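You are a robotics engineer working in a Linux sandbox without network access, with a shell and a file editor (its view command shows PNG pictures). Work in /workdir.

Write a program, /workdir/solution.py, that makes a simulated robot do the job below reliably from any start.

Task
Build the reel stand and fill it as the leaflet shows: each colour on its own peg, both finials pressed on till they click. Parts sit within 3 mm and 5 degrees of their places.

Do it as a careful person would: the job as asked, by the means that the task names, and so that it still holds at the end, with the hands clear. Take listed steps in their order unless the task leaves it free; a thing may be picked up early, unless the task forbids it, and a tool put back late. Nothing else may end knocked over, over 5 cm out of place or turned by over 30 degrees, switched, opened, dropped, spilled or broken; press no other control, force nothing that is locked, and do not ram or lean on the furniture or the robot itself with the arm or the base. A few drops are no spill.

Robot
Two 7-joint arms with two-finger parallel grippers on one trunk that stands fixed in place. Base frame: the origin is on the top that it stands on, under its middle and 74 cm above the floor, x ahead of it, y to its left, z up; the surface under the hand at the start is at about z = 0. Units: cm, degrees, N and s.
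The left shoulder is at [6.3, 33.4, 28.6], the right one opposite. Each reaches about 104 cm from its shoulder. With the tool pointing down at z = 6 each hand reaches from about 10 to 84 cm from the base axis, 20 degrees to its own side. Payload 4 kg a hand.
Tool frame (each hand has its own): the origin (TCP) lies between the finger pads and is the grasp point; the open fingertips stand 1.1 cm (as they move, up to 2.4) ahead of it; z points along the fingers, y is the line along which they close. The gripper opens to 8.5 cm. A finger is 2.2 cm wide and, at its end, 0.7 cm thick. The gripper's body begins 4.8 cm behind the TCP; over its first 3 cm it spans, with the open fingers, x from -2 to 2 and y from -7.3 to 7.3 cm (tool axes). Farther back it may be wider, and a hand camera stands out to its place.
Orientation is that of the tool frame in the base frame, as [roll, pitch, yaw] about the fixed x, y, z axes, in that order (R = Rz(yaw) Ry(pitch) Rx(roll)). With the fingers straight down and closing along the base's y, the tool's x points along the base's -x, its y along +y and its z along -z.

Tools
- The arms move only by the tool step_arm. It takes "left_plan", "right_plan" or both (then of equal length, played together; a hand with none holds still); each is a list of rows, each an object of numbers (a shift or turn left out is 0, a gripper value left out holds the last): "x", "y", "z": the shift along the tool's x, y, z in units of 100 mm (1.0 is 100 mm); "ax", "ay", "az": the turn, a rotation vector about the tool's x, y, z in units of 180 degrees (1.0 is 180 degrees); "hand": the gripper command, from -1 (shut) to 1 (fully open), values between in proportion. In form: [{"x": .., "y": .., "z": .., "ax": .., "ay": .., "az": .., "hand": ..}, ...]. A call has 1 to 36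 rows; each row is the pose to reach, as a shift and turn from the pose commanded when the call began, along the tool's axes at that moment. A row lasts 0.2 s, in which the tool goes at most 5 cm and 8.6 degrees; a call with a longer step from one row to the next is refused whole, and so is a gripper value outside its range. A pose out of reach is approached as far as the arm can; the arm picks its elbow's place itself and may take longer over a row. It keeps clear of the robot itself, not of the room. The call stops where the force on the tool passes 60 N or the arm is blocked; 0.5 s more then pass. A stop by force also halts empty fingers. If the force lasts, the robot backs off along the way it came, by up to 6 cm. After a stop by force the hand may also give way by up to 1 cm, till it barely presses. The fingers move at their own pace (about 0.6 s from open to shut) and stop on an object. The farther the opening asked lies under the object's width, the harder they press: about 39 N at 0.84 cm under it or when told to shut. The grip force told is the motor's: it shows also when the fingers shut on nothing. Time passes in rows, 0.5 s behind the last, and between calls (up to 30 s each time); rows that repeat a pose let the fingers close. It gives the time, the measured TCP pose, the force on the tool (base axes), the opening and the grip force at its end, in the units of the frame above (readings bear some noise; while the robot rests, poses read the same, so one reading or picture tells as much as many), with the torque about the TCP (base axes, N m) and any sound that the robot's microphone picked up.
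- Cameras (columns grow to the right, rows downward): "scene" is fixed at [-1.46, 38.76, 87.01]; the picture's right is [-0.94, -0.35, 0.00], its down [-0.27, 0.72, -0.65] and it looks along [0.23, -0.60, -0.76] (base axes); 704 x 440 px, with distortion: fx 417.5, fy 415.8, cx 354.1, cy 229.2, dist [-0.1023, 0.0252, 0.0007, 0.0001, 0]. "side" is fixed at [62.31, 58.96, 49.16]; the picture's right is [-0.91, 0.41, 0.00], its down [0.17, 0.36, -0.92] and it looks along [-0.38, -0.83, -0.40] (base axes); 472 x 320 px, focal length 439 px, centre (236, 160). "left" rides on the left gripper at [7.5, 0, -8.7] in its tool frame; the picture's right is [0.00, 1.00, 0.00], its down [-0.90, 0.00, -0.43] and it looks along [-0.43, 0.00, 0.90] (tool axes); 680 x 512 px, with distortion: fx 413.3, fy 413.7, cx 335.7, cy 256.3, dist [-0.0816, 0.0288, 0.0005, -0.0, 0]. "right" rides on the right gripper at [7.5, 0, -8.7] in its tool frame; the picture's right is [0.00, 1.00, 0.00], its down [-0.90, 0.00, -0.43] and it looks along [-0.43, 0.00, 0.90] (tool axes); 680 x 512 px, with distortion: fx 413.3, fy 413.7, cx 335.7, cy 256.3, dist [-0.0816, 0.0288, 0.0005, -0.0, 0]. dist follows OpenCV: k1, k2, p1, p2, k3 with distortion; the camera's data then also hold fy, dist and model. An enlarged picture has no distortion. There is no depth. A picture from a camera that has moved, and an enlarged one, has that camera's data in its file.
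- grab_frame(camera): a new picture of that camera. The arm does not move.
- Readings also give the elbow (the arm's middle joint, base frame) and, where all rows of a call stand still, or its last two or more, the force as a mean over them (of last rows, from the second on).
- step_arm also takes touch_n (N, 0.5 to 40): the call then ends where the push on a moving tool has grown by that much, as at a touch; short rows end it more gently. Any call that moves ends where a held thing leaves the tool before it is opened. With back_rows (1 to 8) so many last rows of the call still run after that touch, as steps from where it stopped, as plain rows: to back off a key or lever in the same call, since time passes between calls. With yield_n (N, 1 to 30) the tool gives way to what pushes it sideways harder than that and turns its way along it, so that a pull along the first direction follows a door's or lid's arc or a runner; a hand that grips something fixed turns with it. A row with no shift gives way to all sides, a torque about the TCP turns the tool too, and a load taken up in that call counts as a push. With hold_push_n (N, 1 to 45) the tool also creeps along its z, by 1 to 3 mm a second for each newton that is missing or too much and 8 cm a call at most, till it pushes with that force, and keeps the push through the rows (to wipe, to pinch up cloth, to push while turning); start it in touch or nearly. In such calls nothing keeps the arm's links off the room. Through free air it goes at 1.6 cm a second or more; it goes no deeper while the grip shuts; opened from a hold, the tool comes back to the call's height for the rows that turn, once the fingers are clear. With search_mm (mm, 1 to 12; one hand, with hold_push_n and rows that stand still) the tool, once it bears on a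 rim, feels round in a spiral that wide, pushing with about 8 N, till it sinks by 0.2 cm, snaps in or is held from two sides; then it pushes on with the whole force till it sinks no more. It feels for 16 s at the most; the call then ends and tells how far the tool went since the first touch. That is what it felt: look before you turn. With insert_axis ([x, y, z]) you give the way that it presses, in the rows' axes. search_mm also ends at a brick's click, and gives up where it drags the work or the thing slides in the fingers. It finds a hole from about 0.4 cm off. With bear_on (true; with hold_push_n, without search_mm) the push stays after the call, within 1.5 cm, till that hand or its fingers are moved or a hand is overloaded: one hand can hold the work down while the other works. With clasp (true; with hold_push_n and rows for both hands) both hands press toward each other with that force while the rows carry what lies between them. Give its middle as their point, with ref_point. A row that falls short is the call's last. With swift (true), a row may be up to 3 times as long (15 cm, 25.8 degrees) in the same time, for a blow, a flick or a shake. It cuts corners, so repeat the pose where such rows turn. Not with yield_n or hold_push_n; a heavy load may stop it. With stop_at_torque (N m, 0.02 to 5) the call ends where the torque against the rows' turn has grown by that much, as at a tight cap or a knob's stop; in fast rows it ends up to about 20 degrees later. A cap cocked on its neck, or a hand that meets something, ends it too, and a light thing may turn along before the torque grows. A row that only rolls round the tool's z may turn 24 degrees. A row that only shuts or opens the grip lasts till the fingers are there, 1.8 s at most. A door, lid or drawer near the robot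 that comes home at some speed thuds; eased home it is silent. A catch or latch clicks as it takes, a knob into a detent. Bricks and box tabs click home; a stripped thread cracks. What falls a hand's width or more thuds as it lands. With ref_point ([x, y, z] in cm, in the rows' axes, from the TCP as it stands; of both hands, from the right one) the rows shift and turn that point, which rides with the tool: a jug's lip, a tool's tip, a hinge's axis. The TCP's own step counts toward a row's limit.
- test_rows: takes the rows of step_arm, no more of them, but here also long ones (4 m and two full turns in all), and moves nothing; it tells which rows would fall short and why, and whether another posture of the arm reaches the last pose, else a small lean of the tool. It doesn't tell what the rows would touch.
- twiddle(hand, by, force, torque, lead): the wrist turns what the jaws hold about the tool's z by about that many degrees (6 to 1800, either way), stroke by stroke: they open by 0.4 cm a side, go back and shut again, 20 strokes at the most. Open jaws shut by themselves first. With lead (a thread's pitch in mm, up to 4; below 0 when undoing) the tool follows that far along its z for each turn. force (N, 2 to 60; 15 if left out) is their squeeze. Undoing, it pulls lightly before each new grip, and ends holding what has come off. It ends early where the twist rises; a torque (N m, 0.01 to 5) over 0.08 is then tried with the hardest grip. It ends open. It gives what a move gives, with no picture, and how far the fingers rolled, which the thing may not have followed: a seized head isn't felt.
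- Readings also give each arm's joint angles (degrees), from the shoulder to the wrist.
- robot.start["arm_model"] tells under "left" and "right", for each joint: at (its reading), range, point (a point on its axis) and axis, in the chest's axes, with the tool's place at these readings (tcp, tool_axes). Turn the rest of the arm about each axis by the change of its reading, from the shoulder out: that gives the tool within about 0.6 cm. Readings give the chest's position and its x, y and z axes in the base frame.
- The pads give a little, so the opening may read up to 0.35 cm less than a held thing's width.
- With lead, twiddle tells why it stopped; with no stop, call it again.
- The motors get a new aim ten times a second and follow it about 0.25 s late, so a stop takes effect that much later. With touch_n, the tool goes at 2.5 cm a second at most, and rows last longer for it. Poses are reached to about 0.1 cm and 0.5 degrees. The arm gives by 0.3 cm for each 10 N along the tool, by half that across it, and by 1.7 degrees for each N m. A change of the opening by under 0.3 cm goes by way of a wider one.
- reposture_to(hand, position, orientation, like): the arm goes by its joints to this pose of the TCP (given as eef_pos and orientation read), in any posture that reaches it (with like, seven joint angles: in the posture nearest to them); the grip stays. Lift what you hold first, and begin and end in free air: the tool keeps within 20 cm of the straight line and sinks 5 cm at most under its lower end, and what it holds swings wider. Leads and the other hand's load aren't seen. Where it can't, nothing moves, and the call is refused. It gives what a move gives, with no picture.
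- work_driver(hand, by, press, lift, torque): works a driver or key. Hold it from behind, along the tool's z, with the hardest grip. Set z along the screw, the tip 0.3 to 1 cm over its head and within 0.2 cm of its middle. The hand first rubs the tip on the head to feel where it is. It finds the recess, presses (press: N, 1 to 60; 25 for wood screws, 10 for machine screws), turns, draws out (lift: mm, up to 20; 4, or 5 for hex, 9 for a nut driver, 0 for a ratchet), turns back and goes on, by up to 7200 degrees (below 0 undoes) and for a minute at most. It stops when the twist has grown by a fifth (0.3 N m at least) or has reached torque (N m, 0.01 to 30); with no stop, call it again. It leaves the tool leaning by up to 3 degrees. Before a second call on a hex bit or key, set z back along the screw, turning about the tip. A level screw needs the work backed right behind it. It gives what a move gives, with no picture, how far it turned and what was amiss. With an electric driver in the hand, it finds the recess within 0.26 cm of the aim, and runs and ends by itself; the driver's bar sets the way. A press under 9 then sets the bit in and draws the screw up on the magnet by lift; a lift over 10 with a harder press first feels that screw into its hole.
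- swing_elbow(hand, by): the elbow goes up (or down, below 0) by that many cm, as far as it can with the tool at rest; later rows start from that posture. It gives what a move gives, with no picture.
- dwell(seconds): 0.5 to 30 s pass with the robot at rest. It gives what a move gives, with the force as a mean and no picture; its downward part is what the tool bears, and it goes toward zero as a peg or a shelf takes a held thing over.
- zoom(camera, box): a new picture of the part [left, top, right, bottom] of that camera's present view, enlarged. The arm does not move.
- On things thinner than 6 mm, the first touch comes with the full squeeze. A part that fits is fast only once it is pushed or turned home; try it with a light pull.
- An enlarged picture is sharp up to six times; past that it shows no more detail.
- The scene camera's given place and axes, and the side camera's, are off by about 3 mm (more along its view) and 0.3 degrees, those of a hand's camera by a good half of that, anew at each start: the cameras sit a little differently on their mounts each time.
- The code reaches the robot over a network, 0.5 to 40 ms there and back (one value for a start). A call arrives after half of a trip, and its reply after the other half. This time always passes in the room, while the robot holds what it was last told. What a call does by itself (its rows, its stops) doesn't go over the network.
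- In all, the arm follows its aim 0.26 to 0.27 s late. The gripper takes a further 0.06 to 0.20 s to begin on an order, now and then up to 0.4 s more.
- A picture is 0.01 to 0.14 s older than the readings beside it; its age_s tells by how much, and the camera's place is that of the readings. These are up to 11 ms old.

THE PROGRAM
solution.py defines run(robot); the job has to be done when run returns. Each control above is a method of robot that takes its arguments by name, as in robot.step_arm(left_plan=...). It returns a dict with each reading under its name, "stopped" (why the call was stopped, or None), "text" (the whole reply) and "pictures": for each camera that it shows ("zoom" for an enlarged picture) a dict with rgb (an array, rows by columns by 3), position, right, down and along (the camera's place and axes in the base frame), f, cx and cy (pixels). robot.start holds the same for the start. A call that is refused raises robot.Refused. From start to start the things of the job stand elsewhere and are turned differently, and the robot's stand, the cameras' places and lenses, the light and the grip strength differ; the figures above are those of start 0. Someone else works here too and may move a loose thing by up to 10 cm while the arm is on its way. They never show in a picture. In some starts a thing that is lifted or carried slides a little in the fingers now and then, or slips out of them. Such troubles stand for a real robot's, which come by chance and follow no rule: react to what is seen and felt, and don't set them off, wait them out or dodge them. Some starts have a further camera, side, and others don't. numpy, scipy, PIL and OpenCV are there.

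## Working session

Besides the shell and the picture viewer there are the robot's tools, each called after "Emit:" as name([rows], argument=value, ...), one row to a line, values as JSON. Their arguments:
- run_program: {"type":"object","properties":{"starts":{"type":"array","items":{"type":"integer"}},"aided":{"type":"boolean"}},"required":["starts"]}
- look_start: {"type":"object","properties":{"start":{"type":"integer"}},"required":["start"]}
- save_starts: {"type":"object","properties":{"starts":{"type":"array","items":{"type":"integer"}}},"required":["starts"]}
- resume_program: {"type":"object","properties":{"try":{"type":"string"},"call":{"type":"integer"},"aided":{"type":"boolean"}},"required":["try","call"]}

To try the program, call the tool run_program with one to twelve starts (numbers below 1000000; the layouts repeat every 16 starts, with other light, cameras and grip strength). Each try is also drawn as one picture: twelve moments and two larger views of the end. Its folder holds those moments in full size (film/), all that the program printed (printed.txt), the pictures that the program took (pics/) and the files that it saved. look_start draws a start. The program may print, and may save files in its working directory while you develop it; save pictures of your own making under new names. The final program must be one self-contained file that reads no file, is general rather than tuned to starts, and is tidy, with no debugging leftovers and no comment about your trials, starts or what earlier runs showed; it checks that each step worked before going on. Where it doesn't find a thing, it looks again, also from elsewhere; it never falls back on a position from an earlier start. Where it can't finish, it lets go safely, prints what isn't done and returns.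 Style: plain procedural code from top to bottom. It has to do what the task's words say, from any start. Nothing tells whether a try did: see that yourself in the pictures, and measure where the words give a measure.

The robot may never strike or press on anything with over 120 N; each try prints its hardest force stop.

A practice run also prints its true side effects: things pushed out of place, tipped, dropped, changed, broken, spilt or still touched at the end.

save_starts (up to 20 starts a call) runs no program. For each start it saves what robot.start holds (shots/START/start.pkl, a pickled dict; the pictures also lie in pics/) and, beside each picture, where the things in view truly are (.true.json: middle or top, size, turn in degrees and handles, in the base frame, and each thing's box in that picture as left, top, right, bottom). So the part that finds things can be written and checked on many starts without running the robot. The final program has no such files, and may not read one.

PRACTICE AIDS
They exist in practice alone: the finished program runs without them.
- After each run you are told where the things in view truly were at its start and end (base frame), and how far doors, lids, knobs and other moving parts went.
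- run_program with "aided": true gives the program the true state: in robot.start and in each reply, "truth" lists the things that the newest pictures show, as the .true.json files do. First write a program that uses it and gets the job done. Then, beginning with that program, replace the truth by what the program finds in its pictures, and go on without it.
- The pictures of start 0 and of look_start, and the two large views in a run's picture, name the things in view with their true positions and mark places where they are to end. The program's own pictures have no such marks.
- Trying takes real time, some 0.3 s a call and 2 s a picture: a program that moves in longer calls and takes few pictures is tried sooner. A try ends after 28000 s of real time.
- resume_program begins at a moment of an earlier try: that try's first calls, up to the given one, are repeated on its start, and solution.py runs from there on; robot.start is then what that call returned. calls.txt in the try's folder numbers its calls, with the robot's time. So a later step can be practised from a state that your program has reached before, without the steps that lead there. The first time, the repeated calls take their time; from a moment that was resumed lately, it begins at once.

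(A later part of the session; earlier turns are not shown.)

```bash
cd /workdir && cat src/20_arms.py src/30_pictures.py
```

```text
# ------------------------------------------------------------------------------------------ arm model

SIDES = {"left": 1, "right": -1}
OTHER = {"left": "right", "right": "left"}
UPPER_ARM, FOREARM, HAND_LENGTH, FULL_OPENING = 42.08, 31.44, 30.95, 8.5
JOINT_LOW = np.array([-165, -35, -170, 14, -120, 14, -167])
JOINT_HIGH = np.array([165, 110, 170, 141, 120, 113, 167])
DOWNWARD = turn(x=180)
MOUNT = shift(7.5, 0, -8.7) @ turn(y=-25.5) @ turn(z=90)
TRUNK = np.array([cylinder(0, 0, 6.0, 0, 11), box(-11, 5, -4, 4, 6, 13), cylinder(-1, 0, 3.5, 0, 100)]
                 + [cylinder(6, y, 5.0, 0, 22) for y in (-33, 33)]
                 + [cylinder(6, y, 7.5, 21, 34) for y in (-33, 33)])

# What is known of the arms, of the parts, and of the room around them.
ARMS, THINGS, WORLD = {}, [], {}


def shoulder(hand):
    return np.array([6.0, 33.0 * SIDES[hand], 28.6])


def tool_pose(point, heading, pitch=0.0):
    """The tool with its camera toward heading; with a pitch of 25 the camera looks straight down."""
    return shift(*point) @ turn(z=heading) @ turn(y=-pitch) @ DOWNWARD


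def backed_off(pose, height):
    """The tool's pose drawn back upward, along the faces that it grips."""
    return shift(*height * unit([0, 0, 1] - pose[2, 1] * pose[:3, 1])) @ pose


def postures(hand, poses):
    """Joint angles, elbows and wrists for these tool poses, with the elbow up."""
    wrist = poses[:, :3, 3] - HAND_LENGTH * poses[:, :3, 2]
    reach = wrist - shoulder(hand)
    length = np.linalg.norm(reach, axis=1)
    bend = np.arccos(np.clip((length ** 2 - UPPER_ARM ** 2 - FOREARM ** 2) / (2 * UPPER_ARM * FOREARM), -1, 1))
    swing = np.arctan2(reach[:, 1], reach[:, 0])
    lean = np.arccos(reach[:, 2] / length) - np.arctan2(FOREARM * np.sin(bend), UPPER_ARM + FOREARM * np.cos(bend))
    outward, up = np.c_[np.cos(swing), np.sin(swing), 0 * swing], np.array([0, 0, 1.0])
    elbow = shoulder(hand) + UPPER_ARM * (np.sin(lean)[:, None] * outward + np.cos(lean)[:, None] * up)
    along = np.sin(lean + bend)[:, None] * outward + np.cos(lean + bend)[:, None] * up
    across = np.cross(up, outward)
    rest = np.stack([np.cross(across, along), across, along], 1) @ poses[:, :3, :3]
    side = SIDES[hand]
    joints = np.c_[-side * swing, lean, 0 * swing, bend, side * np.arctan2(rest[:, 1, 2], rest[:, 0, 2]),
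                   np.arccos(np.clip(rest[:, 2, 2], -1, 1)), side * np.arctan2(-rest[:, 2, 1], rest[:, 2, 0])]
    return np.degrees(joints), elbow, wrist


def joint_room(hand, poses):
    """For each pose, how many degrees the tightest joint has left."""
    joints = postures(hand, poses)[0]
    return np.minimum(joints - JOINT_LOW, JOINT_HIGH - joints).min(1)


def fingertip(opening):
    """How far the fingertips stand ahead of the tool's origin."""
    return np.sqrt(5.715 ** 2 - (opening / 2 - 0.5) ** 2) - 3.16


def finger_balls(opening):
    """The fingers and the palm as balls (middle, radius) in the tool's frame."""
    half, tip = opening / 2, fingertip(opening)
    finger = [[x, half + 0.35, tip - z, 0.35] for x in (-0.8, 0, 0.8) for z in np.linspace(0.3, 3.4, 6)]
    finger += [[x, half + 0.95, tip - z, 0.4] for x in (-0.4, 0.4) for z in np.linspace(1.0, 3.6, 5)]
    for x in (-1, 0, 1):
        finger += [[0.7 * x, half + y, tip - z, 0.7] for y, z in ((0.7, 4.4), (1.7, 4.9))]
        for s in np.linspace(0, 1, 5):
            finger.append([(0.7 + 0.6 * s) * x, (half + 2.6) * (1 - s) + 6.2 * s, tip - 5.2 - 4.5 * s, 0.75])
            finger.append([(0.9 + 0.4 * s) * x, (half + 0.4) * (1 - s) + 1.4 * s, tip - 5.6 - 4.0 * s, 0.7])
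    finger = np.array(finger)
    palm = [[0, y, z, 1.7] for y, z in ((-0.8, -6.5), (0.8, -6.5), (-2.6, -8.5), (2.6, -8.5))]
    return np.vstack([finger, finger * [1, -1, 1, 1], palm])


HAND_BALLS = np.array([[0, 0, -z, 4.7] for z in (12.5, 16, 20, 24)]
                      + [[-4.2, y, -z, 1.7] for y in (-0.8, 0.8) for z in (9.2, 11.4)]
                      + [[8.1, 0, -10, 2.7], [5.3, 0, -11.4, 1.5], [0, 0, -28, 6], [0, 0, -31, 7]]
                      + [[5.6, y, -15.5, 3.6] for y in (-2.2, 2.2)])


def carried_balls(pose, balls):
    return np.c_[carry(pose, balls[:, :3]), balls[:, 3]]


def link_middles(hand, elbows, wrists):
    shares = np.linspace(0, 1, 7)[1:, None, None]
    return np.concatenate([shoulder(hand) + shares[2:] * (elbows - shoulder(hand)),
                           elbows + shares * (wrists - elbows)]).swapaxes(0, 1)


def arm_balls(hand):
    """The whole arm as it stands now."""
    arm, pose = ARMS[hand], hand_pose(hand)
    links = link_middles(hand, arm["elbow"][None], carry(pose, [[0, 0, -HAND_LENGTH]]))[0]
    gripper = np.vstack([HAND_BALLS, [[0, y, z, 3.5] for y in (-4, 4) for z in (-1, -6)]])
    return np.vstack([np.c_[links, np.full(len(links), 6.5)], carried_balls(pose, gripper)])


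def distance_to(pose, solids, points):
    """The distance of each point from the nearest of these solids."""
    local = (points - pose[:3, 3]) @ pose[:3, :3]
    nearest = np.full(points.shape[:-1], np.inf)
    for solid in solids:
        x, y, z = (np.abs(local[..., i] - solid[i]) for i in range(3))
        outside = [np.hypot(x, y) - solid[3], z - solid[5]] if solid[6] else [x - solid[3], y - solid[4], z - solid[5]]
        distance = np.sqrt(sum(np.maximum(o, 0) ** 2 for o in outside)) + np.minimum(np.maximum.reduce(outside), 0)
        nearest = np.minimum(nearest, distance)
    return nearest


def bodies(but=()):
    """Pose and solids of every part that stands or lies somewhere."""
    return [(thing["pose"], SOLIDS[thing["kind"]]) for thing in THINGS
            if thing["state"] in ("loose", "placed") and not any(thing is one for one in but)]


def held_bodies():
    return [(hand_pose(hand) @ arm["holds"]["in_hand"], SOLIDS[arm["holds"]["kind"]])
            for hand, arm in ARMS.items() if arm["holds"] is not None]


def obstacles(but=()):
    """All that hands and loads keep clear of, apart from the arms."""
    return bodies(but) + WORLD["walls"] + WORLD["bounds"] + WORLD["unknown"] + [(np.eye(4), solid[None]) for solid in TRUNK]


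def clearance(hand, poses, opening, load=None, but=()):
    """For each pose, how near arm, hand and load come to anything (6 at most)."""
    balls = np.vstack([finger_balls(opening), HAND_BALLS] + ([] if load is None else [load]))
    _, elbows, wrists = postures(hand, poses)
    links = link_middles(hand, elbows, wrists)
    points = np.concatenate([balls[:, :3] @ poses[:, :3, :3].swapaxes(1, 2) + poses[:, None, :3, 3], links], 1)
    radii = np.broadcast_to(np.r_[balls[:, 3], np.full(links.shape[1], 6.5)], points.shape[:2])
    gaps = np.where((radii > 0.45) | (points[..., 2] < radii), np.minimum(points[..., 2] - radii, 6.0), 6.0)
    other_arm = [(np.eye(4), np.array([cylinder(x, y, r, z - 0.8 * r, z + 0.8 * r)]))
                 for x, y, z, r in arm_balls(OTHER[hand]) if OTHER[hand] not in but]
    for pose, solids in obstacles(but) + other_arm:
        middles, spans = carry(pose, solids[:, :3]), solids[:, 3:6] @ np.abs(pose[:3, :3]).T
        low, high, slack = (middles - spans).min(0), (middles + spans).max(0), radii + gaps.min(1, keepdims=True)
        near = np.logical_and.reduce([(points[..., i] + slack > low[i]) & (points[..., i] - slack < high[i])
                                      for i in range(3)])
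        gaps[near] = np.minimum(gaps[near], distance_to(pose, solids, points[near]) - radii[near])
    return gaps.min(1)


# ------------------------------------------------------------------------------------------ moving


class Slipped(Exception):
    """The held part has left the fingers of the hand that is named."""


def note(reply):
    """Takes the readings of a reply into what is known of the arms and of what they hold."""
    for hand, arm in ARMS.items():
        arm["reading"] = shift(*reply[hand + "_eef_pos"])
        arm["reading"][:3, :3] = Rotation.from_euler("xyz", reply[hand + "_orientation"], degrees=True).as_matrix()
        arm.update(joints=np.array(reply[hand + "_joint angles"]), elbow=np.array(reply[hand + "_elbow"]),
                   opening=reply[hand + "_grip_width"])
    for hand, arm in ARMS.items():
        thing = arm["holds"]
        if thing is not None and "snap" in str(reply.get("heard")):
            thing["clicked"] = True
        if thing is not None and arm["opening"] < 0.8:
            thing.update(state="lost", pose=hand_pose(hand) @ thing["in_hand"], failed=[])
            arm.update(holds=None, aim=arm["reading"])
            raise Slipped(hand)
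    return reply


def hand_pose(hand):
    """The tool's pose in the frame in which its camera sees the parts."""
    return shift(*-ARMS[hand]["bias"]) @ ARMS[hand]["reading"]


def follow(robot, hand, poses, opening=None, **options):
    """Moves through these poses, one to a row, and gives the last reply."""
    arm = ARMS[hand]
    for first in range(0, len(poses), 36):
        rows = []
        for pose in poses[first:first + 36]:
            aim = shift(*arm["bias"]) @ pose
            step = inverse(arm["aim"]) @ aim
            rows.append(dict(zip(("x", "y", "z", "ax", "ay", "az"), np.r_[step[:3, 3] / 10, turn_of(step) / 180].tolist())))
            if opening is not None:
                rows[-1]["hand"] = float(np.clip(2 * opening / FULL_OPENING - 1, -1, 1))
        reply = note(robot.step_arm(**{hand + "_plan": rows}, **options))
        short = gap_between(aim, arm["reading"]) > 1.5 or np.linalg.norm(turn_of(inverse(aim) @ arm["reading"])) > 4
        if reply["stopped"] or short:
            arm["aim"] = arm["reading"]
            break
        arm["aim"] = aim
    return reply


def aimed_pose(hand):
    return shift(*-ARMS[hand]["bias"]) @ ARMS[hand]["aim"]


def paced(poses, pace):
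    """Rows along a chain of poses that start and end gently and go pace cm a row at most."""
    costs = [max(gap_between(a, b) / pace, np.linalg.norm(turn_of(inverse(a) @ b)) / min(8.0, 4 * pace))
             for a, b in zip(poses, poses[1:])]
    marks = np.r_[0, np.cumsum(np.array(costs) + 1e-6)]
    count = 1
    while True:
        speeds = np.minimum(1, np.minimum(np.arange(count) + 0.7, np.arange(count)[::-1] + 0.5) / 3)
        if speeds.sum() >= marks[-1]:
            break
        count += 1
    places = np.interp(np.cumsum(speeds) / speeds.sum() * marks[-1], marks, np.arange(len(marks)))
    before = np.minimum(places.astype(int), len(poses) - 2)
    return [blend(poses[i], poses[i + 1], place - i) for i, place in zip(before, places)]


def glide(robot, hand, goal, pace=2.0, **options):
    """Moves straight to the goal."""
    return follow(robot, hand, paced([aimed_pose(hand), goal], pace), **options)


def set_opening(robot, hand, opening):
    return follow(robot, hand, [aimed_pose(hand)] * 3, opening)


def settle(robot, hand, goal, swing=60):
    """Goes to a near pose by the joints, which ends more exactly than rows do and keeps the elbow up.

    The joints swing by so many degrees at most toward that posture. False if the arm is stopped.
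    """
    arm = ARMS[hand]
    aim = shift(*arm["bias"]) @ goal
    ahead = postures(hand, aim[None])[0][0] - arm["joints"]
    like = arm["joints"] + ahead * min(1, swing / np.abs(ahead).max())
    try:
        reply = note(robot.reposture_to(
            hand=hand, position=aim[:3, 3].tolist(), like=like.tolist(),
            orientation=Rotation.from_matrix(aim[:3, :3]).as_euler("xyz", degrees=True).tolist()))
        arm["aim"] = arm["reading"] if reply["stopped"] else aim
    except robot.Refused:
        reply = glide(robot, hand, goal, 1.0)
    return not reply["stopped"]


def to_polar(hand, pose, last_joint):
    """A pose as bearing and distance from the arm's foot, height, two tilts, and spin as the wrist counts it."""
    x, y, _ = pose[:3, 3] - shoulder(hand)
    local = turn(z=-bearing(x, y)) @ pose
    tilt = unit(np.cross([0, 0, -1.0], local[:3, 2])) * angle_between([0, 0, -1.0], local[:3, 2])
    spin = bearing(*(turn(*-tilt) @ local)[:2, 0])
    near = -SIDES[hand] * last_joint
    return np.array([bearing(x, y), np.hypot(x, y), pose[2, 3], tilt[0], tilt[1], near + wrap(spin - near)])


def from_polar(hand, polar):
    return (shift(*shoulder(hand)[:2]) @ turn(z=polar[0]) @ shift(polar[1], 0, polar[2])
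            @ turn(polar[3], polar[4]) @ turn(z=polar[5]) @ DOWNWARD)


def load_balls(hand):
    thing = ARMS[hand]["holds"]
    return None if thing is None else carried_balls(thing["in_hand"], BALLS[thing["kind"]])


def way_by(hand, a, b, height, bulge, least_room):
    """Legs (up, over, down) between two polar poses, at this height as far as the arm reaches it."""
    count = int(max(gap_between(from_polar(hand, a), from_polar(hand, b)) / 2, np.abs(b - a)[[0, 3, 4, 5]].max() / 6))
    polars = np.linspace(a, b, count + 2)
    polars[:, 1] += bulge * np.sin(np.linspace(0, np.pi, count + 2))
    over = np.array([from_polar(hand, polar) for polar in polars])
    over[:, 2, 3] = np.maximum(polars[:, 2], height)
    floors = np.r_[a[2], np.full(count, min(a[2], b[2])), b[2]]
    for _ in range(30):
        tight = (joint_room(hand, over) < least_room) & (over[:, 2, 3] > floors)
        if not tight.any():
            break
        over[tight, 2, 3] = np.maximum(over[tight, 2, 3] - 1.5, floors[tight])
    up, down = ([shift(z=z - pose[2, 3]) @ pose for z in np.linspace(pose[2, 3], end, int((pose[2, 3] - end) / 2) + 2)]
                for pose, end in ((over[0], a[2]), (over[-1], b[2])))
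    return [np.array(up[::-1]), over, np.array(down)]


def plan_way(hand, goal, opening):
    """The legs of a short way to the goal that keeps well clear of things, or None."""
    start, load = aimed_pose(hand), load_balls(hand)
    a = to_polar(hand, start, ARMS[hand]["joints"][6])
    b = to_polar(hand, goal, postures(hand, goal[None])[0][0, 6])
    least_gaps = np.minimum(clearance(hand, np.array([start, goal]), opening, load), 0.4) - 0.3
    least_room = min(joint_room(hand, start[None])[0] - 1, -2)
    detours = sorted((rise + abs(bulge), rise, bulge) for rise in range(0, 44, 4) for bulge in (0, 8, -8, 16, -16))
    best, best_cost = None, np.inf
    for cost, rise, bulge in detours:
        if cost >= best_cost or least_gaps[1] < -0.3:
            break
        legs = way_by(hand, a, b, min(a[2], b[2]) + rise, bulge, least_room)
        poses = np.concatenate(legs)
        if joint_room(hand, poses).min() < least_room:
            continue
        gaps = clearance(hand, poses, opening, load)
        aside = np.linalg.norm(poses[:, None, :2, 3] - [start[:2, 3], goal[:2, 3]], axis=2)
        over = gaps[len(legs[0]):-len(legs[2])]
        cost += 4 * (np.maximum((4.0 if load is None else 3.0) - over, 0) ** 2).sum()
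        if cost < best_cost and (gaps > np.minimum((least_gaps + 0.15 * aside).min(1), 0.5)).all():
            best, best_cost = legs, cost
    return best


def travel(robot, hand, goals, opening=None):
    """Goes to the first of the goals to which there is a free way. False if the arm doesn't arrive at one."""
    for goal in goals:
        legs = plan_way(hand, goal, max(ARMS[hand]["opening"], opening or 0))
        if legs is not None:
            up, over, down = legs
            swings = np.abs(np.diff(postures(hand, over)[0], axis=0)).max(1)
            stages = np.cumsum(np.maximum(swings / 32, np.linalg.norm(np.diff(over[:, :3, 3], axis=0), axis=1) / 10))
            stops = over[1:][np.diff(stages // 1, append=-1) != 0]
            return (not follow(robot, hand, paced(up, 3.0), opening)["stopped"]
                    and all(settle(robot, hand, stop) for stop in stops)
                    and (gap_between(over[-1], goal) < 0.05 or
                         not follow(robot, hand, paced(down, 3.0))["stopped"] and settle(robot, hand, goal))
                    and gap_between(hand_pose(hand), goal) < 0.5)
        dbg("no way", hand, aimed_pose(hand)[:3, 3], goal[:3, 3])
    return False

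# ------------------------------------------------------------------------------------------ pictures


def make_view(hand, picture):
    told = shift(*picture["position"])
    told[:3, :3] = Rotation.from_matrix(np.c_[picture["right"], picture["down"], picture["along"]]).as_matrix()
    view = {"hand": hand, "rgb": np.ascontiguousarray(picture["rgb"], np.uint8), "told": told,
            "focal": np.array([picture["f"], picture.get("fy", picture["f"])]),
            "middle": np.array([picture["cx"], picture["cy"]]), "dist": np.array(picture.get("dist", np.zeros(5)), float),
            "opening": ARMS[hand]["opening"], "other_arm": arm_balls(OTHER[hand])}
    return calibrated(view)


def calibrated(view):
    arm = ARMS[view["hand"]]
    view["camera"] = shift(*arm["offset"]) @ view["told"] @ arm["mount"]
    view["tool"] = shift(*arm["offset"]) @ view["told"] @ inverse(MOUNT)
    view["edges"] = None
    return view


def look(robot, hand):
    """A picture of this hand's camera, once the arm is at rest."""
    note(robot.dwell(seconds=0.5))
    view = make_view(hand, robot.grab_frame(camera=hand)["pictures"][hand])
    ARMS[hand]["bias"] = ARMS[hand]["reading"][:3, 3] - view["tool"][:3, 3]
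    return view


def to_pixels(view, points):
    """Pixels of points given in the camera's frame."""
    depth = np.maximum(points[..., 2], 0.01)
    x, y = np.clip(points[..., 0] / depth, -3, 3), np.clip(points[..., 1] / depth, -3, 3)
    k1, k2, p1, p2, k3 = view["dist"]
    square = np.minimum(x * x + y * y, 1.6)
    gain = 1 + square * (k1 + square * (k2 + square * k3))
    return np.stack([x * gain + 2 * p1 * x * y + p2 * (square + 2 * x * x),
                     y * gain + p1 * (square + 2 * y * y) + 2 * p2 * x * y], -1) * view["focal"] + view["middle"]


def project(view, points):
    return to_pixels(view, carry(inverse(view["camera"]), points))


def rays_through(view, pixels):
    lens = np.array([[view["focal"][0], 0, view["middle"][0]], [0, view["focal"][1], view["middle"][1]], [0, 0, 1]])
    flat = cv2.undistortPoints(np.vstack([pixels, [0, 0]]).astype(float)[:, None], lens, view["dist"])[:-1, 0]
    return np.c_[flat, np.ones(len(flat))] @ view["camera"][:3, :3].T


def in_picture(view, pixels, border=4):
    height, width = view["rgb"].shape[:2]
    return (pixels >= border).all(-1) & (pixels < np.array([width, height]) - 1 - border).all(-1)


def sample(image, pixels, method=cv2.INTER_LINEAR):
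    grid = pixels.reshape(-1, pixels.shape[-2], 2).astype(np.float32)
    values = cv2.remap(image, grid, None, method, borderMode=cv2.BORDER_REPLICATE)
    return values.reshape(pixels.shape[:-1] + image.shape[2:]).astype(np.float32)


def behind_solids(eye, points, pose, solids, margin):
    """Which points these solids, grown by the margin, hide from the eye."""
    back = inverse(pose)
    start = carry(back, points)
    ray = carry(back, eye) - start
    ray = np.where(np.abs(ray) < 1e-9, 1e-9, ray)
    hidden = np.zeros(len(points), bool)
    for solid in solids:
        offset, half = start - solid[:3], solid[3:6] + margin
        bounds = np.stack([(-half - offset) / ray, (half - offset) / ray])
        enter, leave = bounds.min(0).max(1), bounds.max(0).min(1)
        if solid[6]:
            a, b = (ray[:, :2] ** 2).sum(1), (ray[:, :2] * offset[:, :2]).sum(1)
            root = np.sqrt(np.maximum(b * b - a * ((offset[:, :2] ** 2).sum(1) - half[0] ** 2), 0))
            enter, leave = np.maximum(enter, (-b - root) / a), np.minimum(leave, (-b + root) / a)
        hidden |= np.maximum(enter, 0) < np.minimum(leave, 1)
    return hidden


def behind_balls(eye, points, balls):
    ray, middles = points - eye, balls[:, :3] - eye
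    along, square = ray @ middles.T, (ray ** 2).sum(1)[:, None]
    share = np.clip(along / square, 0, 1)
    return ((middles ** 2).sum(1) - 2 * share * along + share ** 2 * square < balls[:, 3] ** 2).any(1)


def unhidden(eye, points, others, margin):
    """Which points none of these bodies hides from the eye."""
    shown = np.ones(len(points), bool)
    rays = unit(points - eye)
    for pose, solids in others:
        middles = carry(pose, solids[:, :3]) - eye
        middle = middles.mean(0)
        size = (np.linalg.norm(middles - middle, axis=1) + np.linalg.norm(solids[:, 3:6] + margin, axis=1)).max()
        near = shown & (middle @ middle - (rays @ middle) ** 2 < size ** 2)
        if near.any():
            shown[near] = ~behind_solids(eye, points[near], pose, solids, margin)
    return shown


def in_sight(view, points, others, margin=0.04):
    """Which points lie in the picture and behind neither the robot nor the other bodies."""
    eye = view["camera"][:3, 3]
    fingers = carried_balls(view["tool"], finger_balls(view["opening"]) + [0, 0, 0, 0.13])
    shown = in_picture(view, project(view, points))
    shown[shown] = unhidden(eye, points[shown], others, margin) & unhidden(eye, points[shown], [(np.eye(4), TRUNK)], -0.5)
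    shown[shown] = ~behind_balls(eye, points[shown], np.vstack([fingers, view["other_arm"]]))
    return shown


# ------------------------------------------------------------------------------------------ fitting edges


def edge_points(edges, pose):
    """Points and directions of edge samples in a camera's frame, given the part's pose in that frame."""
    points, directions = carry(pose, edges[:, :3]), edges[:, 3:6] @ pose[:3, :3].T
    return points + edges[:, 6:7] * unit(np.cross(points, directions)), directions


def facing(edges, eye):
    """The edge samples for this eye, given in the part's frame: rounded outlines face it, and are flatter on top."""
    below = (edges[:, 6] != 0) & (edges[:, 5] == 0) & (edges[:, 2] > eye[2])
    edges = np.where(below[:, None], edges * [1, 1, 1, -1, -1, -1, 1, 1], edges)
    edges[:, 6] *= 1 - 0.28 * np.maximum(unit(np.cross(edges[:, :3] - eye, edges[:, 3:6]))[:, 2] - 0.5, 0)
    return edges


def shown_edges(view, kind, pose, others):
    """The edge samples of a part that this view should show."""
    eye = view["camera"][:3, 3]
    edges = facing(EDGES[kind], carry(inverse(pose), eye))
    points, directions = edge_points(edges, inverse(view["camera"]) @ pose)
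    sideways = np.abs((unit(points) * directions).sum(1)) < 0.975
    points = carry(view["camera"], points)
    if gap_between(view["tool"], pose) < 6:  # In the hand's shadow a light rim may be darker than what is behind it.
        edges[edges[:, 6] != 0, 7] = 0
    return edges[sideways & in_sight(view, points, others) & unhidden(eye, points, [(pose, SOLIDS[kind])], -0.02)]


def find_edges(view, edges, pose, reach):
    """For each sample the picture's edge within reach (pixels): its pixel, its normal and its strength."""
    points, directions = edge_points(edges, pose)
    pixels = to_pixels(view, points)
    along = unit(to_pixels(view, points + 0.01 * directions) - pixels)
    normals = np.c_[along[:, 1], -along[:, 0]]
    steps = np.arange(-np.ceil(reach) - 1.5, np.ceil(reach) + 1.6, 0.5)
    grid = pixels[:, None] + steps[None, :, None] * normals[:, None]
    profile = sum(sample(view["rgb"], grid + side * along[:, None], cv2.INTER_CUBIC)
                  for side in (-1.5, -0.5, 0.5, 1.5)) / 4 + 10
    # An edge lies where the light itself changes fastest; its strength is judged as the eye would.
    slope, contrast = (profile[:, 3:] ** power - profile[:, :-3] ** power for power in (2.2, 0.5))
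    slope, steps = np.linalg.norm(slope, axis=2) * (edges[:, 7:8] * slope.sum(2) >= 0), steps[4:-1] - 0.75
    before, peak, after = slope[:, :-2], slope[:, 1:-1], slope[:, 2:]
    strength = np.linalg.norm(contrast[:, 1:-1], axis=2) * (peak >= before) * (peak > after)
    rows, best = np.arange(len(edges)), (np.minimum(strength, 2.5) / (1 + (steps / reach) ** 2)).argmax(1)
    before, peak, after = before[rows, best], peak[rows, best], after[rows, best]
    offsets = steps[best] + 0.25 * np.clip((after - before) / (2 * peak - before - after + 1e-6), -1, 1)
    return pixels + offsets[:, None] * normals, normals, strength[rows, best]


def misses_of(view, edges, pose, pixels, normals):
    """How far the samples lie from these pixels, along these normals."""
    return ((to_pixels(view, edge_points(edges, pose)[0]) - pixels) * normals).sum(1)


def fit_edges(sightings, spread, reaches):
    """Finds the numbers (near zero, by spread) that lay edges best on pictures.

    A sighting is (view, edges, function from the numbers to the edges' pose in the camera's frame); reaches
    are the distances in cm over which edges are sought, round by round. Gives the numbers, their
    uncertainty, the share of the samples that lie on an edge, and the count of samples.
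    """
    sightings = [sighting for sighting in sightings if len(sighting[1])]
    spread = np.array(spread, float)
    free = np.flatnonzero(spread)
    numbers, doubt = np.zeros(len(spread)), spread.copy()
    if not sightings:
        return numbers, doubt, 0.0, 0
    scales = [view["focal"][0] / np.median(carry(place(numbers), edges[:, :3])[:, 2]) for view, edges, place in sightings]
    for reach in reaches:
        found = [find_edges(view, edges, place(numbers), max(2.0, reach * scale))
                 for (view, edges, place), scale in zip(sightings, scales)]

        def misses(values):
            return np.concatenate([misses_of(view, edges, place(values), pixels, normals)
                                   for (view, edges, place), (pixels, normals, _) in zip(sightings, found)])

        trust = np.clip((np.concatenate([strength for _, _, strength in found]) - 0.2) / 0.6, 0, 1)
        scale = np.concatenate([np.full(len(edges), s) for (_, edges, _), s in zip(sightings, scales)])
        miss = misses(numbers)
        slopes = np.stack([(misses(numbers + 1e-3 * np.eye(len(spread))[i]) - miss) / 1e-3 for i in free], 1)
        noise, change = np.maximum(0.6, 0.02 * scale), np.zeros(len(free))
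        for narrowing in (1, 0.5, 0.3, 0.2, 0.2):
            width = np.maximum(noise, narrowing * reach * scale)
            weights = trust / (1 + ((miss + slopes @ change) / width) ** 2) ** 1.5 / noise ** 2
            normal = slopes.T @ (slopes * weights[:, None]) + np.diag(spread[free] ** -2.0)
            change = -np.linalg.solve(normal, slopes.T @ (weights * miss) + numbers[free] / spread[free] ** 2)
        numbers[free] += change
    doubt[free] = np.sqrt(np.diag(np.linalg.inv(normal)))
    hits = trust * (np.abs(misses(numbers)) < np.maximum(1.0, 0.06 * scale))
    needed = np.concatenate([np.abs(edges[:, 7]) != 0.5 for _, edges, _ in sightings])
    return numbers, doubt, hits.sum() / max(np.maximum(needed, hits).sum(), 1), len(hits)


def nudged(pose, numbers, pivot):
    """The pose shifted and turned along the axes of the pivot frame."""
    return pivot @ shift(*numbers[:3]) @ turn(*numbers[3:6]) @ inverse(pivot) @ pose


def fit_parts(views, parts, others, pivot, spread, reaches):
    """Fits parts (kind, pose) that move as one. Gives their motion, and the rest as fit_edges does."""
    motion = np.eye(4)
    for rounds in (reaches, reaches[-2:]):
        sightings = []
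        for view in views:
            back = inverse(view["camera"])
            for kind, pose in parts:
                mates = [(motion @ place, SOLIDS[mate]) for mate, place in parts if place is not pose]
                sightings.append((view, shown_edges(view, kind, motion @ pose, others + mates),
                                  lambda numbers, back=back, pose=motion @ pose, pivot=motion @ pivot:
                                  back @ nudged(pose, numbers, pivot)))
        numbers, doubt, share, count = fit_edges(sightings, spread, rounds)
        motion = nudged(motion, numbers, motion @ pivot)
    return motion, doubt, share, count
```

```bash
cd /workdir && cat src/40_finding.py
```

```text
# ------------------------------------------------------------------------------------------ finding parts

CELL, BINS, SAMPLES = 0.25, 24, 60
LEAST_SHARE = {"base": 0.4, "leaflet": 0.6, "cheek": 0.6, "rail": 0.65, "bar": 0.7, "reel": 0.58, "finial": 0.72}
YAWS = {"base": range(0, 180, 2), "leaflet": range(-40, 41), "cheek": range(0, 360, 3), "rail": range(0, 360, 2),
        "bar": range(0, 360, 2), "reel": range(0, 360, 12), "finial": range(0, 360, 15)}
# The ways in which a fallen part may be turned, lying or leaning on something.
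TUMBLES = {"cheek": [turn(x=lean) @ turn(y=roll) for roll in range(-108, 109, 9) for lean in (0, -7, 7, -14, 14)],
           "rail": [turn(y=lean) @ turn(x=roll) for roll in range(-120, 121, 30) for lean in range(0, 36, 5)],
           "bar": [turn(y=lean) @ turn(x=roll) for roll in range(0, 180, 30) for lean in range(0, 56, 5)],
           "reel": [turn(y=lean) for lean in range(0, 91, 15)],
           "finial": [turn(y=lean) for lean in (0, 28, 56, 84, 112, 140)]}
# How high up it may have come to rest.
TOP_LEVELS = {"cheek": 4, "rail": 11, "bar": 18, "reel": 15, "finial": 18}
# The ways in which a part may slide in the fingers, along and about the tool's axes.
SLIDE_UNITS = np.array([1, 1, 1, 25, 10, 25])
SLIDES = np.array([(x, 0, z, roll, tilt, 0) for x in (0, 0.3, -0.3, 0.6, -0.6) for z in (0, 0.5, -0.5)
                   for roll in (0, 11, -11) for tilt in (0, 5, -5)])


def on_level(eyes, rays, z):
    return eyes + rays * (z - eyes[..., 2:]) / rays[..., 2:]


def sliding(kind, pose):
    """The pivot and the spread of a fit in which a part may slide and turn on what it rests on."""
    spins = kind in ROUND and abs(pose[2, 2]) > 0.99
    return shift(*pose[:3, 3]), np.array([1.0, 1.0, 0.0, 0.0, 0.0, 0.0 if spins else 10.0])


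def floating(kind, pose):
    """The pivot and the spread of a fit in which a part may move in every way."""
    return pose @ shift(*BALLS[kind][:, :3].mean(0)), np.array([1.0, 1.0, 1.0, 15.0, 15.0, 0.0 if kind in ROUND else 15.0])


def upright(pose):
    """Whether a part stands on the table as it was laid out."""
    return pose[2, 2] > 0.9999 and abs(pose[2, 3]) < 0.01


def may_rest(known, kind, pose, slack):
    """Whether a part at this pose bears on this kit's end of the table or on known bodies, and goes through none."""
    balls = carried_balls(pose, BALLS[kind])
    distances = np.min([balls[:, 2]] + [distance_to(*body, balls[:, :3]) for body in known], 0)
    return pose[1, 3] < WORLD["left_end"] + 13 and distances.min() > -slack and (distances - balls[:, 3]).min() < 2.3 * slack


def picture_edges(view):
    """For each edge pixel of a picture: the eye, the ray through it, and a ray one pixel farther along the edge."""
    image = cv2.GaussianBlur(np.sqrt(view["rgb"] + np.float32(10)), (0, 0), 0.7)
    across, down = (cv2.Sobel(image, cv2.CV_32F, *order) for order in ((1, 0), (0, 1)))
    rows, columns = np.nonzero(cv2.Canny(np.int16(100 * across), np.int16(100 * down), 130, 220, L2gradient=True))
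    slopes = np.stack([across[rows, columns], down[rows, columns]], -1)
    slope = unit(slopes[np.arange(len(rows)), (slopes ** 2).sum(2).argmax(1)])
    eye, pixels = view["camera"][:3, 3], np.c_[columns, rows]
    rays, ahead = rays_through(view, pixels), rays_through(view, pixels + np.c_[-slope[:, 1], slope[:, 0]])
    keep = unit(rays)[:, 2] < -0.5
    keep[keep] = in_sight(view, on_level(eye, rays[keep], 2), [])
    return np.stack([0 * rays + eye, rays, ahead], 1)[keep]


def open_edges(view, known, z=0.0):
    """The edges in a view as points and directions at this height, apart from those that known bodies would hide."""
    if view["edges"] is None:
        view["edges"] = picture_edges(view)
    points, ahead = (on_level(view["edges"][:, 0], view["edges"][:, i], z) for i in (1, 2))
    eye = view["camera"][:3, 3]
    shown = unhidden(eye, points + 1.5 * unit(points - eye), known, 0.2)
    return points[shown], unit(ahead - points)[shown]


def outline(kind, rest):
    """Points, directions and shades of the edges that a part in this pose shows from above."""
    camera = shift(z=300) @ DOWNWARD
    edges = facing(EDGES[kind], carry(inverse(rest), camera[:3, 3]))
    points, directions = edge_points(edges, inverse(camera) @ rest)
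    points, directions = carry(camera, points), directions @ camera[:3, :3].T
    shown = np.flatnonzero(unhidden(camera[:3, 3], points + [0, 0, 0.6], [(rest, SOLIDS[kind])], 0.06)
                           & (np.abs(directions[:, 2]) < 0.8))
    shown = shown[np.linspace(0, len(shown) - 1, SAMPLES).astype(int)]
    return points[shown], directions[shown], edges[shown, 7] * (rest[2, 2] > 0.9)


def edge_map(views, known, z, corner, size):
    """By direction and by cell of the table, how well these views show an edge at this height (4 at most)."""
    total = np.zeros((BINS, size, size), np.uint8)
    for view in views:
        points, directions = open_edges(view, known, z)
        cells = np.clip(np.round((points[:, :2] - corner) / CELL).astype(int), 0, size - 1)
        grid = np.zeros_like(total)
        for slack in (-0.7, 0, 0.7):
            bins = np.round(bearing(*directions[:, :2].T) * BINS / 360 + slack).astype(int) % BINS
            grid[bins, cells[:, 0], cells[:, 1]] = 1
        total += np.array([cv2.dilate(plane, np.ones((3, 3), np.uint8)) for plane in grid]) + grid
    return np.minimum(total, 4)


def guesses(views, known, kind, rests, area, most):
    """Rough poses of a part in one of these rests within the area (x, y, half width), by how much of its outline shows."""
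    rim, size = int(np.linalg.norm(EDGES[kind][:, :3], axis=1).max() / CELL) + 4, int(2 * area[2] / CELL)
    corner = np.array(area[:2]) - area[2]
    maps, peaks = {}, []
    for rest in rests:
        points, directions, shades = outline(kind, rest)
        keys = [(round(3 * z) / 3, shade != 0) for z, shade in zip(points[:, 2], shades)]
        for z, shaded in set(keys) - set(maps):
            grid = edge_map(views, known, z, corner - rim * CELL, size + 2 * rim)
            maps[z, shaded] = grid if shaded else np.maximum(grid[:BINS // 2], grid[BINS // 2:])
        best, best_yaw = np.zeros((size, size), np.uint8), np.zeros((size, size), np.int16)
        for yaw in [0] if kind in ROUND and rest[2, 2] > 0.99 else YAWS[kind]:
            cells = np.round(carry(turn(z=yaw), points)[:, :2] / CELL).astype(int) + rim
            bins = np.round((bearing(*directions[:, :2].T) + yaw + 180 * (shades < 0)) * BINS / 360).astype(int)
            votes = np.zeros_like(best)
            for (i, j), k, key in zip(cells.tolist(), bins.tolist(), keys):
                votes += maps[key][k % len(maps[key]), i:i + size, j:j + size]
            best_yaw[votes > best] = yaw
            best = np.maximum(best, votes)
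        for _ in range(2 + 3 * most // len(rests)):
            i, j = np.unravel_index(best.argmax(), best.shape)
            peaks.append((int(best[i, j]), shift(*corner + CELL * np.array([i, j])) @ turn(z=best_yaw[i, j]) @ rest))
            cv2.circle(best, (int(j), int(i)), int(1.5 / CELL), 0, -1)
    return [pose for votes, pose in sorted(peaks, key=lambda peak: -peak[0])[:6 * most]
            if votes > 0.6 * SAMPLES and may_rest(known, kind, pose, 0.35 if len(rests) == 1 else 0.8)][:most]


def best_fits(views, known, kind, poses, freedom, wanted):
    """Fits a part from each of these rough poses, and gives the best fits that leave each other room."""
    fits, found = [], []
    for pose in poses:
        motion, doubt, share, count = fit_parts(views, [(kind, pose)], known, *freedom(kind, pose), (0.6, 0.3, 0.15))
        if share > LEAST_SHARE[kind] and count > 35 and doubt[:3].max() < 0.2:
            fits.append((share * count / (count + 0.2 * len(EDGES[kind])), motion @ pose))
    for merit, pose in sorted(fits, key=lambda fit: -fit[0]):
        if len(found) < wanted and may_rest(known + found, kind, pose, 0.35):
            dbg("found", kind, pose[:3, 3], pose[2, :3], float(merit))
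            found.append((pose, SOLIDS[kind]))
    return [pose for pose, _ in found]


def find_standing(views, kind, lost):
    """Where the views show these lost things standing on the table, beside the known bodies."""
    known = bodies() + held_bodies() + WORLD["walls"]
    eyes = np.array([view["camera"][:3, 3] for view in views])
    area = (*eyes[:, :2].mean(0), eyes[:, 2].max() + np.ptp(eyes[:, :2], axis=0).max() / 2)
    if kind == "leaflet":  # Another kit's leaflet may stand farther off; the stand's own is behind its base.
        area = (*stand_pose()[:2, 3] + [22, 0], 26)
    poses = guesses(views, known, kind, [np.eye(4)], area, len(lost) + 6 + 2 * len(views))
    return best_fits(views, known, kind, poses + [thing["pose"] for thing in lost[:2] if upright(thing["pose"])], sliding, len(lost))


def find_fallen(views, kind, lost, near):
    """Where views from several sides show these lost things near this point, however they lie and on whatever."""
    known, poses = bodies() + WORLD["walls"], [thing["pose"] for thing in lost]
    for levels in ([0], np.arange(1.6, TOP_LEVELS[kind], 1.6)):
        rests = [resting(kind, attitude, level) for attitude in TUMBLES[kind] for level in levels]
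        poses += guesses(views, known, kind, rests, (*near[:2], 24), 30)
    poses = best_fits(views, known, kind, poses, floating, len(lost))
    return [shift(*pose[:2, 3]) @ turn(z=bearing(*pose[:2, 0]))
            if np.abs(carry(pose, EDGES[kind][:, :3])[:, 2] - EDGES[kind][:, 2]).max() < 0.5 else pose for pose in poses]


def find_walls(views):
    """Takes the strongest long line at the back of the table, and that at its right, for the foot of a wall.

    While a wall isn't seen, the arms keep out of all room beyond the parts and their own first places.
    """
    points, directions = (np.concatenate(part) for part in zip(*(open_edges(view, bodies()) for view in views)))
    inside = np.array([pose[:3, 3] for pose, _ in bodies()] + [view["tool"][:3, 3] for view in WORLD["first"].values()])
    WORLD.update(walls=[], bounds=[])
    for heading, nearest in ((0, 62), (-90, 39)):
        local, along = carry(turn(z=-heading), points), carry(turn(z=-heading), directions)
        nearest = max(nearest, carry(turn(z=-heading), inside)[:, 0].max() + 2)
        cells = np.unique(np.round(local[(np.abs(along[:, 0]) < 0.15) & (local[:, 0] > nearest), :2]).astype(int), axis=0)
        lengths = np.bincount(cells[:, 0], minlength=1)
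        seen = lengths.max() >= 12
        distance = np.flatnonzero(lengths >= 0.7 * lengths.max())[0] - 0.5 if seen else nearest + 4
        dbg("wall", heading, distance, lengths.max())
        WORLD["walls" if seen else "bounds"].append((turn(z=heading), np.array([box(distance, 200, -150, 150, -10, 150)])))


def tint_of(views, pose):
    """The tint of the label of the reel at this pose, which is the same at both ends."""
    spokes = np.stack([ring(0, 0, REEL_TOP, r, 24)[:, :3] for r in (0.8, 0.95, 1.1, 1.33, 1.37, 1.4, 1.43)], 1)
    tints = []
    for view in views:
        for end in (pose, pose @ shift(z=REEL_TOP) @ DOWNWARD):
            shown = in_sight(view, carry(end, spokes[:, -1] + [0, 0, 0.1]), bodies())
            if shown.sum() >= 6 and angle_between(end[:3, 2], view["camera"][:3, 3] - carry(end, [0, 0, REEL_TOP])) < 75:
                pixels = project(view, carry(end, spokes[shown]))
                colours = np.log(np.maximum(sample(view["rgb"], pixels, cv2.INTER_CUBIC), 0) + 5)
                label, rim = np.median(colours[:, :3], (0, 1)), np.median(colours[:, 3:].max(1), 0)
                tints.append([label[0] - label[1], label[2] - label[1], (label - rim).mean()])
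    return np.median(tints, 0) if tints else None


def things_of(kind, *states):
    return [thing for thing in THINGS if thing["kind"] == kind and (not states or thing["state"] in states)]


def claim(views, kinds=tuple(COUNTS), fallen_near=None):
    """Finds in these views what it can of the things whose place isn't known."""
    for kind in kinds:
        lost = things_of(kind, "lost")
        if not lost:
            continue
        poses = find_standing(views, kind, lost) if fallen_near is None else find_fallen(views, kind, lost, fallen_near)
        tints = [tint_of(views, pose) if kind == "reel" else np.zeros(3) for pose in poses]
        costs = [[(0.3 if thing["tint"] is None or tint is None else np.linalg.norm(thing["tint"] - tint))
                  + 0.002 * gap_between(thing["pose"], pose) for pose, tint in zip(poses, tints)] for thing in lost]
        for i, j in zip(*linear_sum_assignment(np.reshape(costs, (len(lost), len(poses))))):
            if lost[i]["tint"] is None:
                lost[i]["tint"] = tints[j]
            if lost[i]["tint"] is not None:
                lost[i].update(pose=poses[j], state="loose", searches=0)


def calibrate(views, things):
    """Finds how each camera sits on its hand, and each arm on the table, from the fingers and these things."""
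    sightings = []
    for view in views:
        first = 9 * list(SIDES).index(view["hand"])

        def mount(numbers, first=first):
            return shift(*numbers[first + 3:first + 6]) @ turn(*numbers[first + 6:first + 9])

        if view["opening"] > FULL_OPENING - 0.1:
            sightings.append((view, FINGER_EDGES, lambda numbers, mount=mount: inverse(MOUNT @ mount(numbers))))
        for i, thing in enumerate(things):
            def place(numbers, view=view, first=first, mount=mount, at=18 + 3 * i, pose=thing["pose"]):
                camera = shift(*numbers[first:first + 3]) @ view["told"] @ mount(numbers)
                return inverse(camera) @ shift(*numbers[at:at + 2]) @ swung(pose, numbers[at + 2])

            sightings.append((view, shown_edges(view, thing["kind"], thing["pose"], bodies([thing])), place))
    spread = [0.1, 0.1, 0.1, 0.15, 0.15, 0.25, 0.2, 0.2, 0.2] * 2 + [1, 1, 3] * len(things)
    numbers, _, share, _ = fit_edges(sightings, spread, (0.4, 0.25, 0.15, 0.08, 0.05))
    dbg("calibration", numbers[:18], share)
    for hand, (offset, slide, tilt) in zip(SIDES, numbers[:18].reshape(2, 3, 3)):
        ARMS[hand].update(offset=offset, mount=shift(*slide) @ turn(*tilt))
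    for thing, (x, y, yaw) in zip(things, numbers[18:].reshape(-1, 3)):
        thing["pose"] = shift(x, y) @ swung(thing["pose"], yaw)
    for view in views:
        calibrated(view)


def see_things(views, wanted, fallen_near=None):
    """Checks the places of the loose things in these views, and after a fall those of the stand's parts too.

    A thing that isn't at its place is sought; if it isn't found, it counts as lost only if it is wanted.
    """
    doubtful = []
    for thing in THINGS[1:]:
        kind, pose, state = thing["kind"], thing["pose"], thing["state"]
        near = [view for view in views if gap_between(pose, view["camera"]) < 1.7 * view["camera"][2, 3]]
        if state == "loose" or state == "placed" and fallen_near is not None:
            pivot, spread = sliding(kind, pose)
            motion, _, share, count = fit_parts(near, [(kind, pose)], bodies([thing]) + held_bodies(), pivot,
                                                0.3 * spread, (0.5, 0.25, 0.1))
            if count > 35 and share < (0.72 if state == "loose" else 0.4):
                dbg("doubtful", kind, pose[:3, 3], float(share), count)
                thing["state"] = "lost"
                doubtful.append((thing, dict(thing, state=state), share))
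            elif count > 35 and state == "loose":
                thing["pose"] = motion @ pose
    claim(views)
    if fallen_near is not None:
        claim(views, TUMBLES, fallen_near)
    for thing, before, share in doubtful:
        missed = before["state"] == "loose" and share < LEAST_SHARE[thing["kind"]] - 0.1
        if thing["state"] == "lost" and not (missed and any(thing is one for one in wanted)):
            thing.update(before)
        elif before["state"] == "placed" and misfit(thing["kind"], thing["pose"], before["pose"]) < 0.8:
            thing.update(before)


def fit_stand(view, pose, slack):
    """Fits the stand's frame as a whole from this rough pose. Gives the share of its edges seen, and its motion."""
    frame = [thing for thing in THINGS if thing["state"] == "placed" and thing["kind"] not in ROUND]
    jump = pose @ inverse(stand_pose())
    motion, doubt, share, count = fit_parts(
        [view], [(thing["kind"], jump @ thing["pose"]) for thing in frame], bodies(frame) + held_bodies(),
        pose, (slack, slack, min(slack / 3, 0.06), 0, 0, 4 * slack), (0.2 + slack, 0.3, 0.15, 0.08))
    dbg("stand", (motion @ pose - stand_pose())[:3, 3], turn_of(motion @ jump)[2], doubt[[0, 1, 2, 5]], float(share), count)
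    return share * (count > 20), motion @ jump


def see_stand(view, slack=0.5, carriers=()):
    """Fits the stand, first within about this slack, and then the carriers on it. False if it isn't in view."""
    share, motion = fit_stand(view, stand_pose(), slack)
    if share < 0.75:
        loose = bodies([thing for thing in THINGS if thing["state"] == "placed"])
        for pose in guesses([view], loose, "base", [np.eye(4)], (*stand_pose()[:2, 3], 13), 5):
            pose = pose @ turn(z=180 * (pose[:3, 0] @ stand_pose()[:3, 0] < 0))
            rival = fit_stand(view, pose, 0.5)
            if rival[0] > max(share + 0.12, 0.65):
                share, motion = rival
    if share < 0.5:
        return False
    arm = ARMS[view["hand"]]
    change = np.clip(arm["offset"][2] - motion[2, 3], -0.3, 0.3) - arm["offset"][2]
    arm.update(offset=arm["offset"] + [0, 0, change], bias=arm["bias"] - [0, 0, change])
    calibrated(view)
    for thing in THINGS:
        if thing["state"] == "placed":
            thing["pose"] = shift(z=-motion[2, 3]) @ motion @ thing["pose"]
    for thing in carriers:
        motion, _, share, count = fit_parts([view], [(thing["kind"], thing["pose"])], bodies([thing]) + held_bodies(),
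                                            thing["pose"], (0.03, 0.03, 0, 0, 0, 0.15), (0.15, 0.08))
        if share > 0.6 and count > 40:
            dbg("carrier", (motion @ thing["pose"] - thing["pose"])[:2, 3], turn_of(motion)[2], float(share), count)
            thing["pose"] = motion @ thing["pose"]
    return True


def learn_load(view):
    """Fits the part that has just been gripped, and notes just where its edges show, to tell later if it has slid."""
    thing = ARMS[view["hand"]]["holds"]
    kind, pose = thing["kind"], view["tool"] @ thing["in_hand"]
    pose = fit_parts([view], [(kind, pose)], bodies(), view["camera"], (0.03, 0.03, 0, 0, 0, 0.1), (0.12, 0.08, 0.05))[0] @ pose
    edges, local = shown_edges(view, kind, pose, bodies()), inverse(view["camera"]) @ pose
    if len(edges):
        pixels, normals, strength = find_edges(view, edges, local, 2.0)
        miss, wider = (misses_of(view, edges + bulge * np.eye(8)[6], local, pixels, normals) for bulge in (0, 0.1))
        edges[:, 6] -= 0.1 * miss / (wider - miss)
        edges = edges[strength > 0.6]
    thing.update(in_hand=inverse(view["tool"]) @ pose, edges=edges)


def see_load(view):
    """Checks where the held part sits in the fingers, and follows it if it has slid. False if it isn't seen."""
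    thing, pads = ARMS[view["hand"]]["holds"], shift(z=1.4)
    in_hand, mount, rolls = thing["in_hand"], inverse(view["camera"]) @ view["tool"], thing["kind"] == "finial"
    points = carry(view["camera"], edge_points(thing["edges"], mount @ in_hand)[0])
    edges, fits = thing["edges"][in_sight(view, points, bodies())], []
    if len(edges) < 15:
        return True
    for start in np.vstack([np.zeros(6), SLIDES[(SLIDES[:, 3] == 0) | rolls]]):
        spread = (0.001,) * 6 if not fits else (0.3, 0.05, 0.3, 5, 5, 5) if rolls else (0.3, 0.02, 0.3, 0.3, 5, 0.3)
        slide = start + fit_edges([(view, edges, lambda numbers, start=start: mount @ nudged(in_hand, start + numbers, pads))],
                                  spread, (0.3, 0.2, 0.1, 0.05, 0.03))[0]
        local = mount @ nudged(in_hand, slide, pads)
        pixels, normals, strength = find_edges(view, edges, local, 2.0)
        match = np.mean((strength > 0.4) / (1 + (misses_of(view, edges, local, pixels, normals) / 0.6) ** 2))
        fits.append((match - 0.03 * (len(fits) > 0) - 0.02 * np.linalg.norm(slide / SLIDE_UNITS), match, slide))
    _, match, slide = max(fits, key=lambda fit: fit[0])
    dbg("load", slide, float(fits[0][1]), slide is not fits[0][2], float(match), len(edges), 0)
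    if match > 0.35:
        thing["in_hand"] = nudged(in_hand, slide, pads)
    return match > 0.35
```

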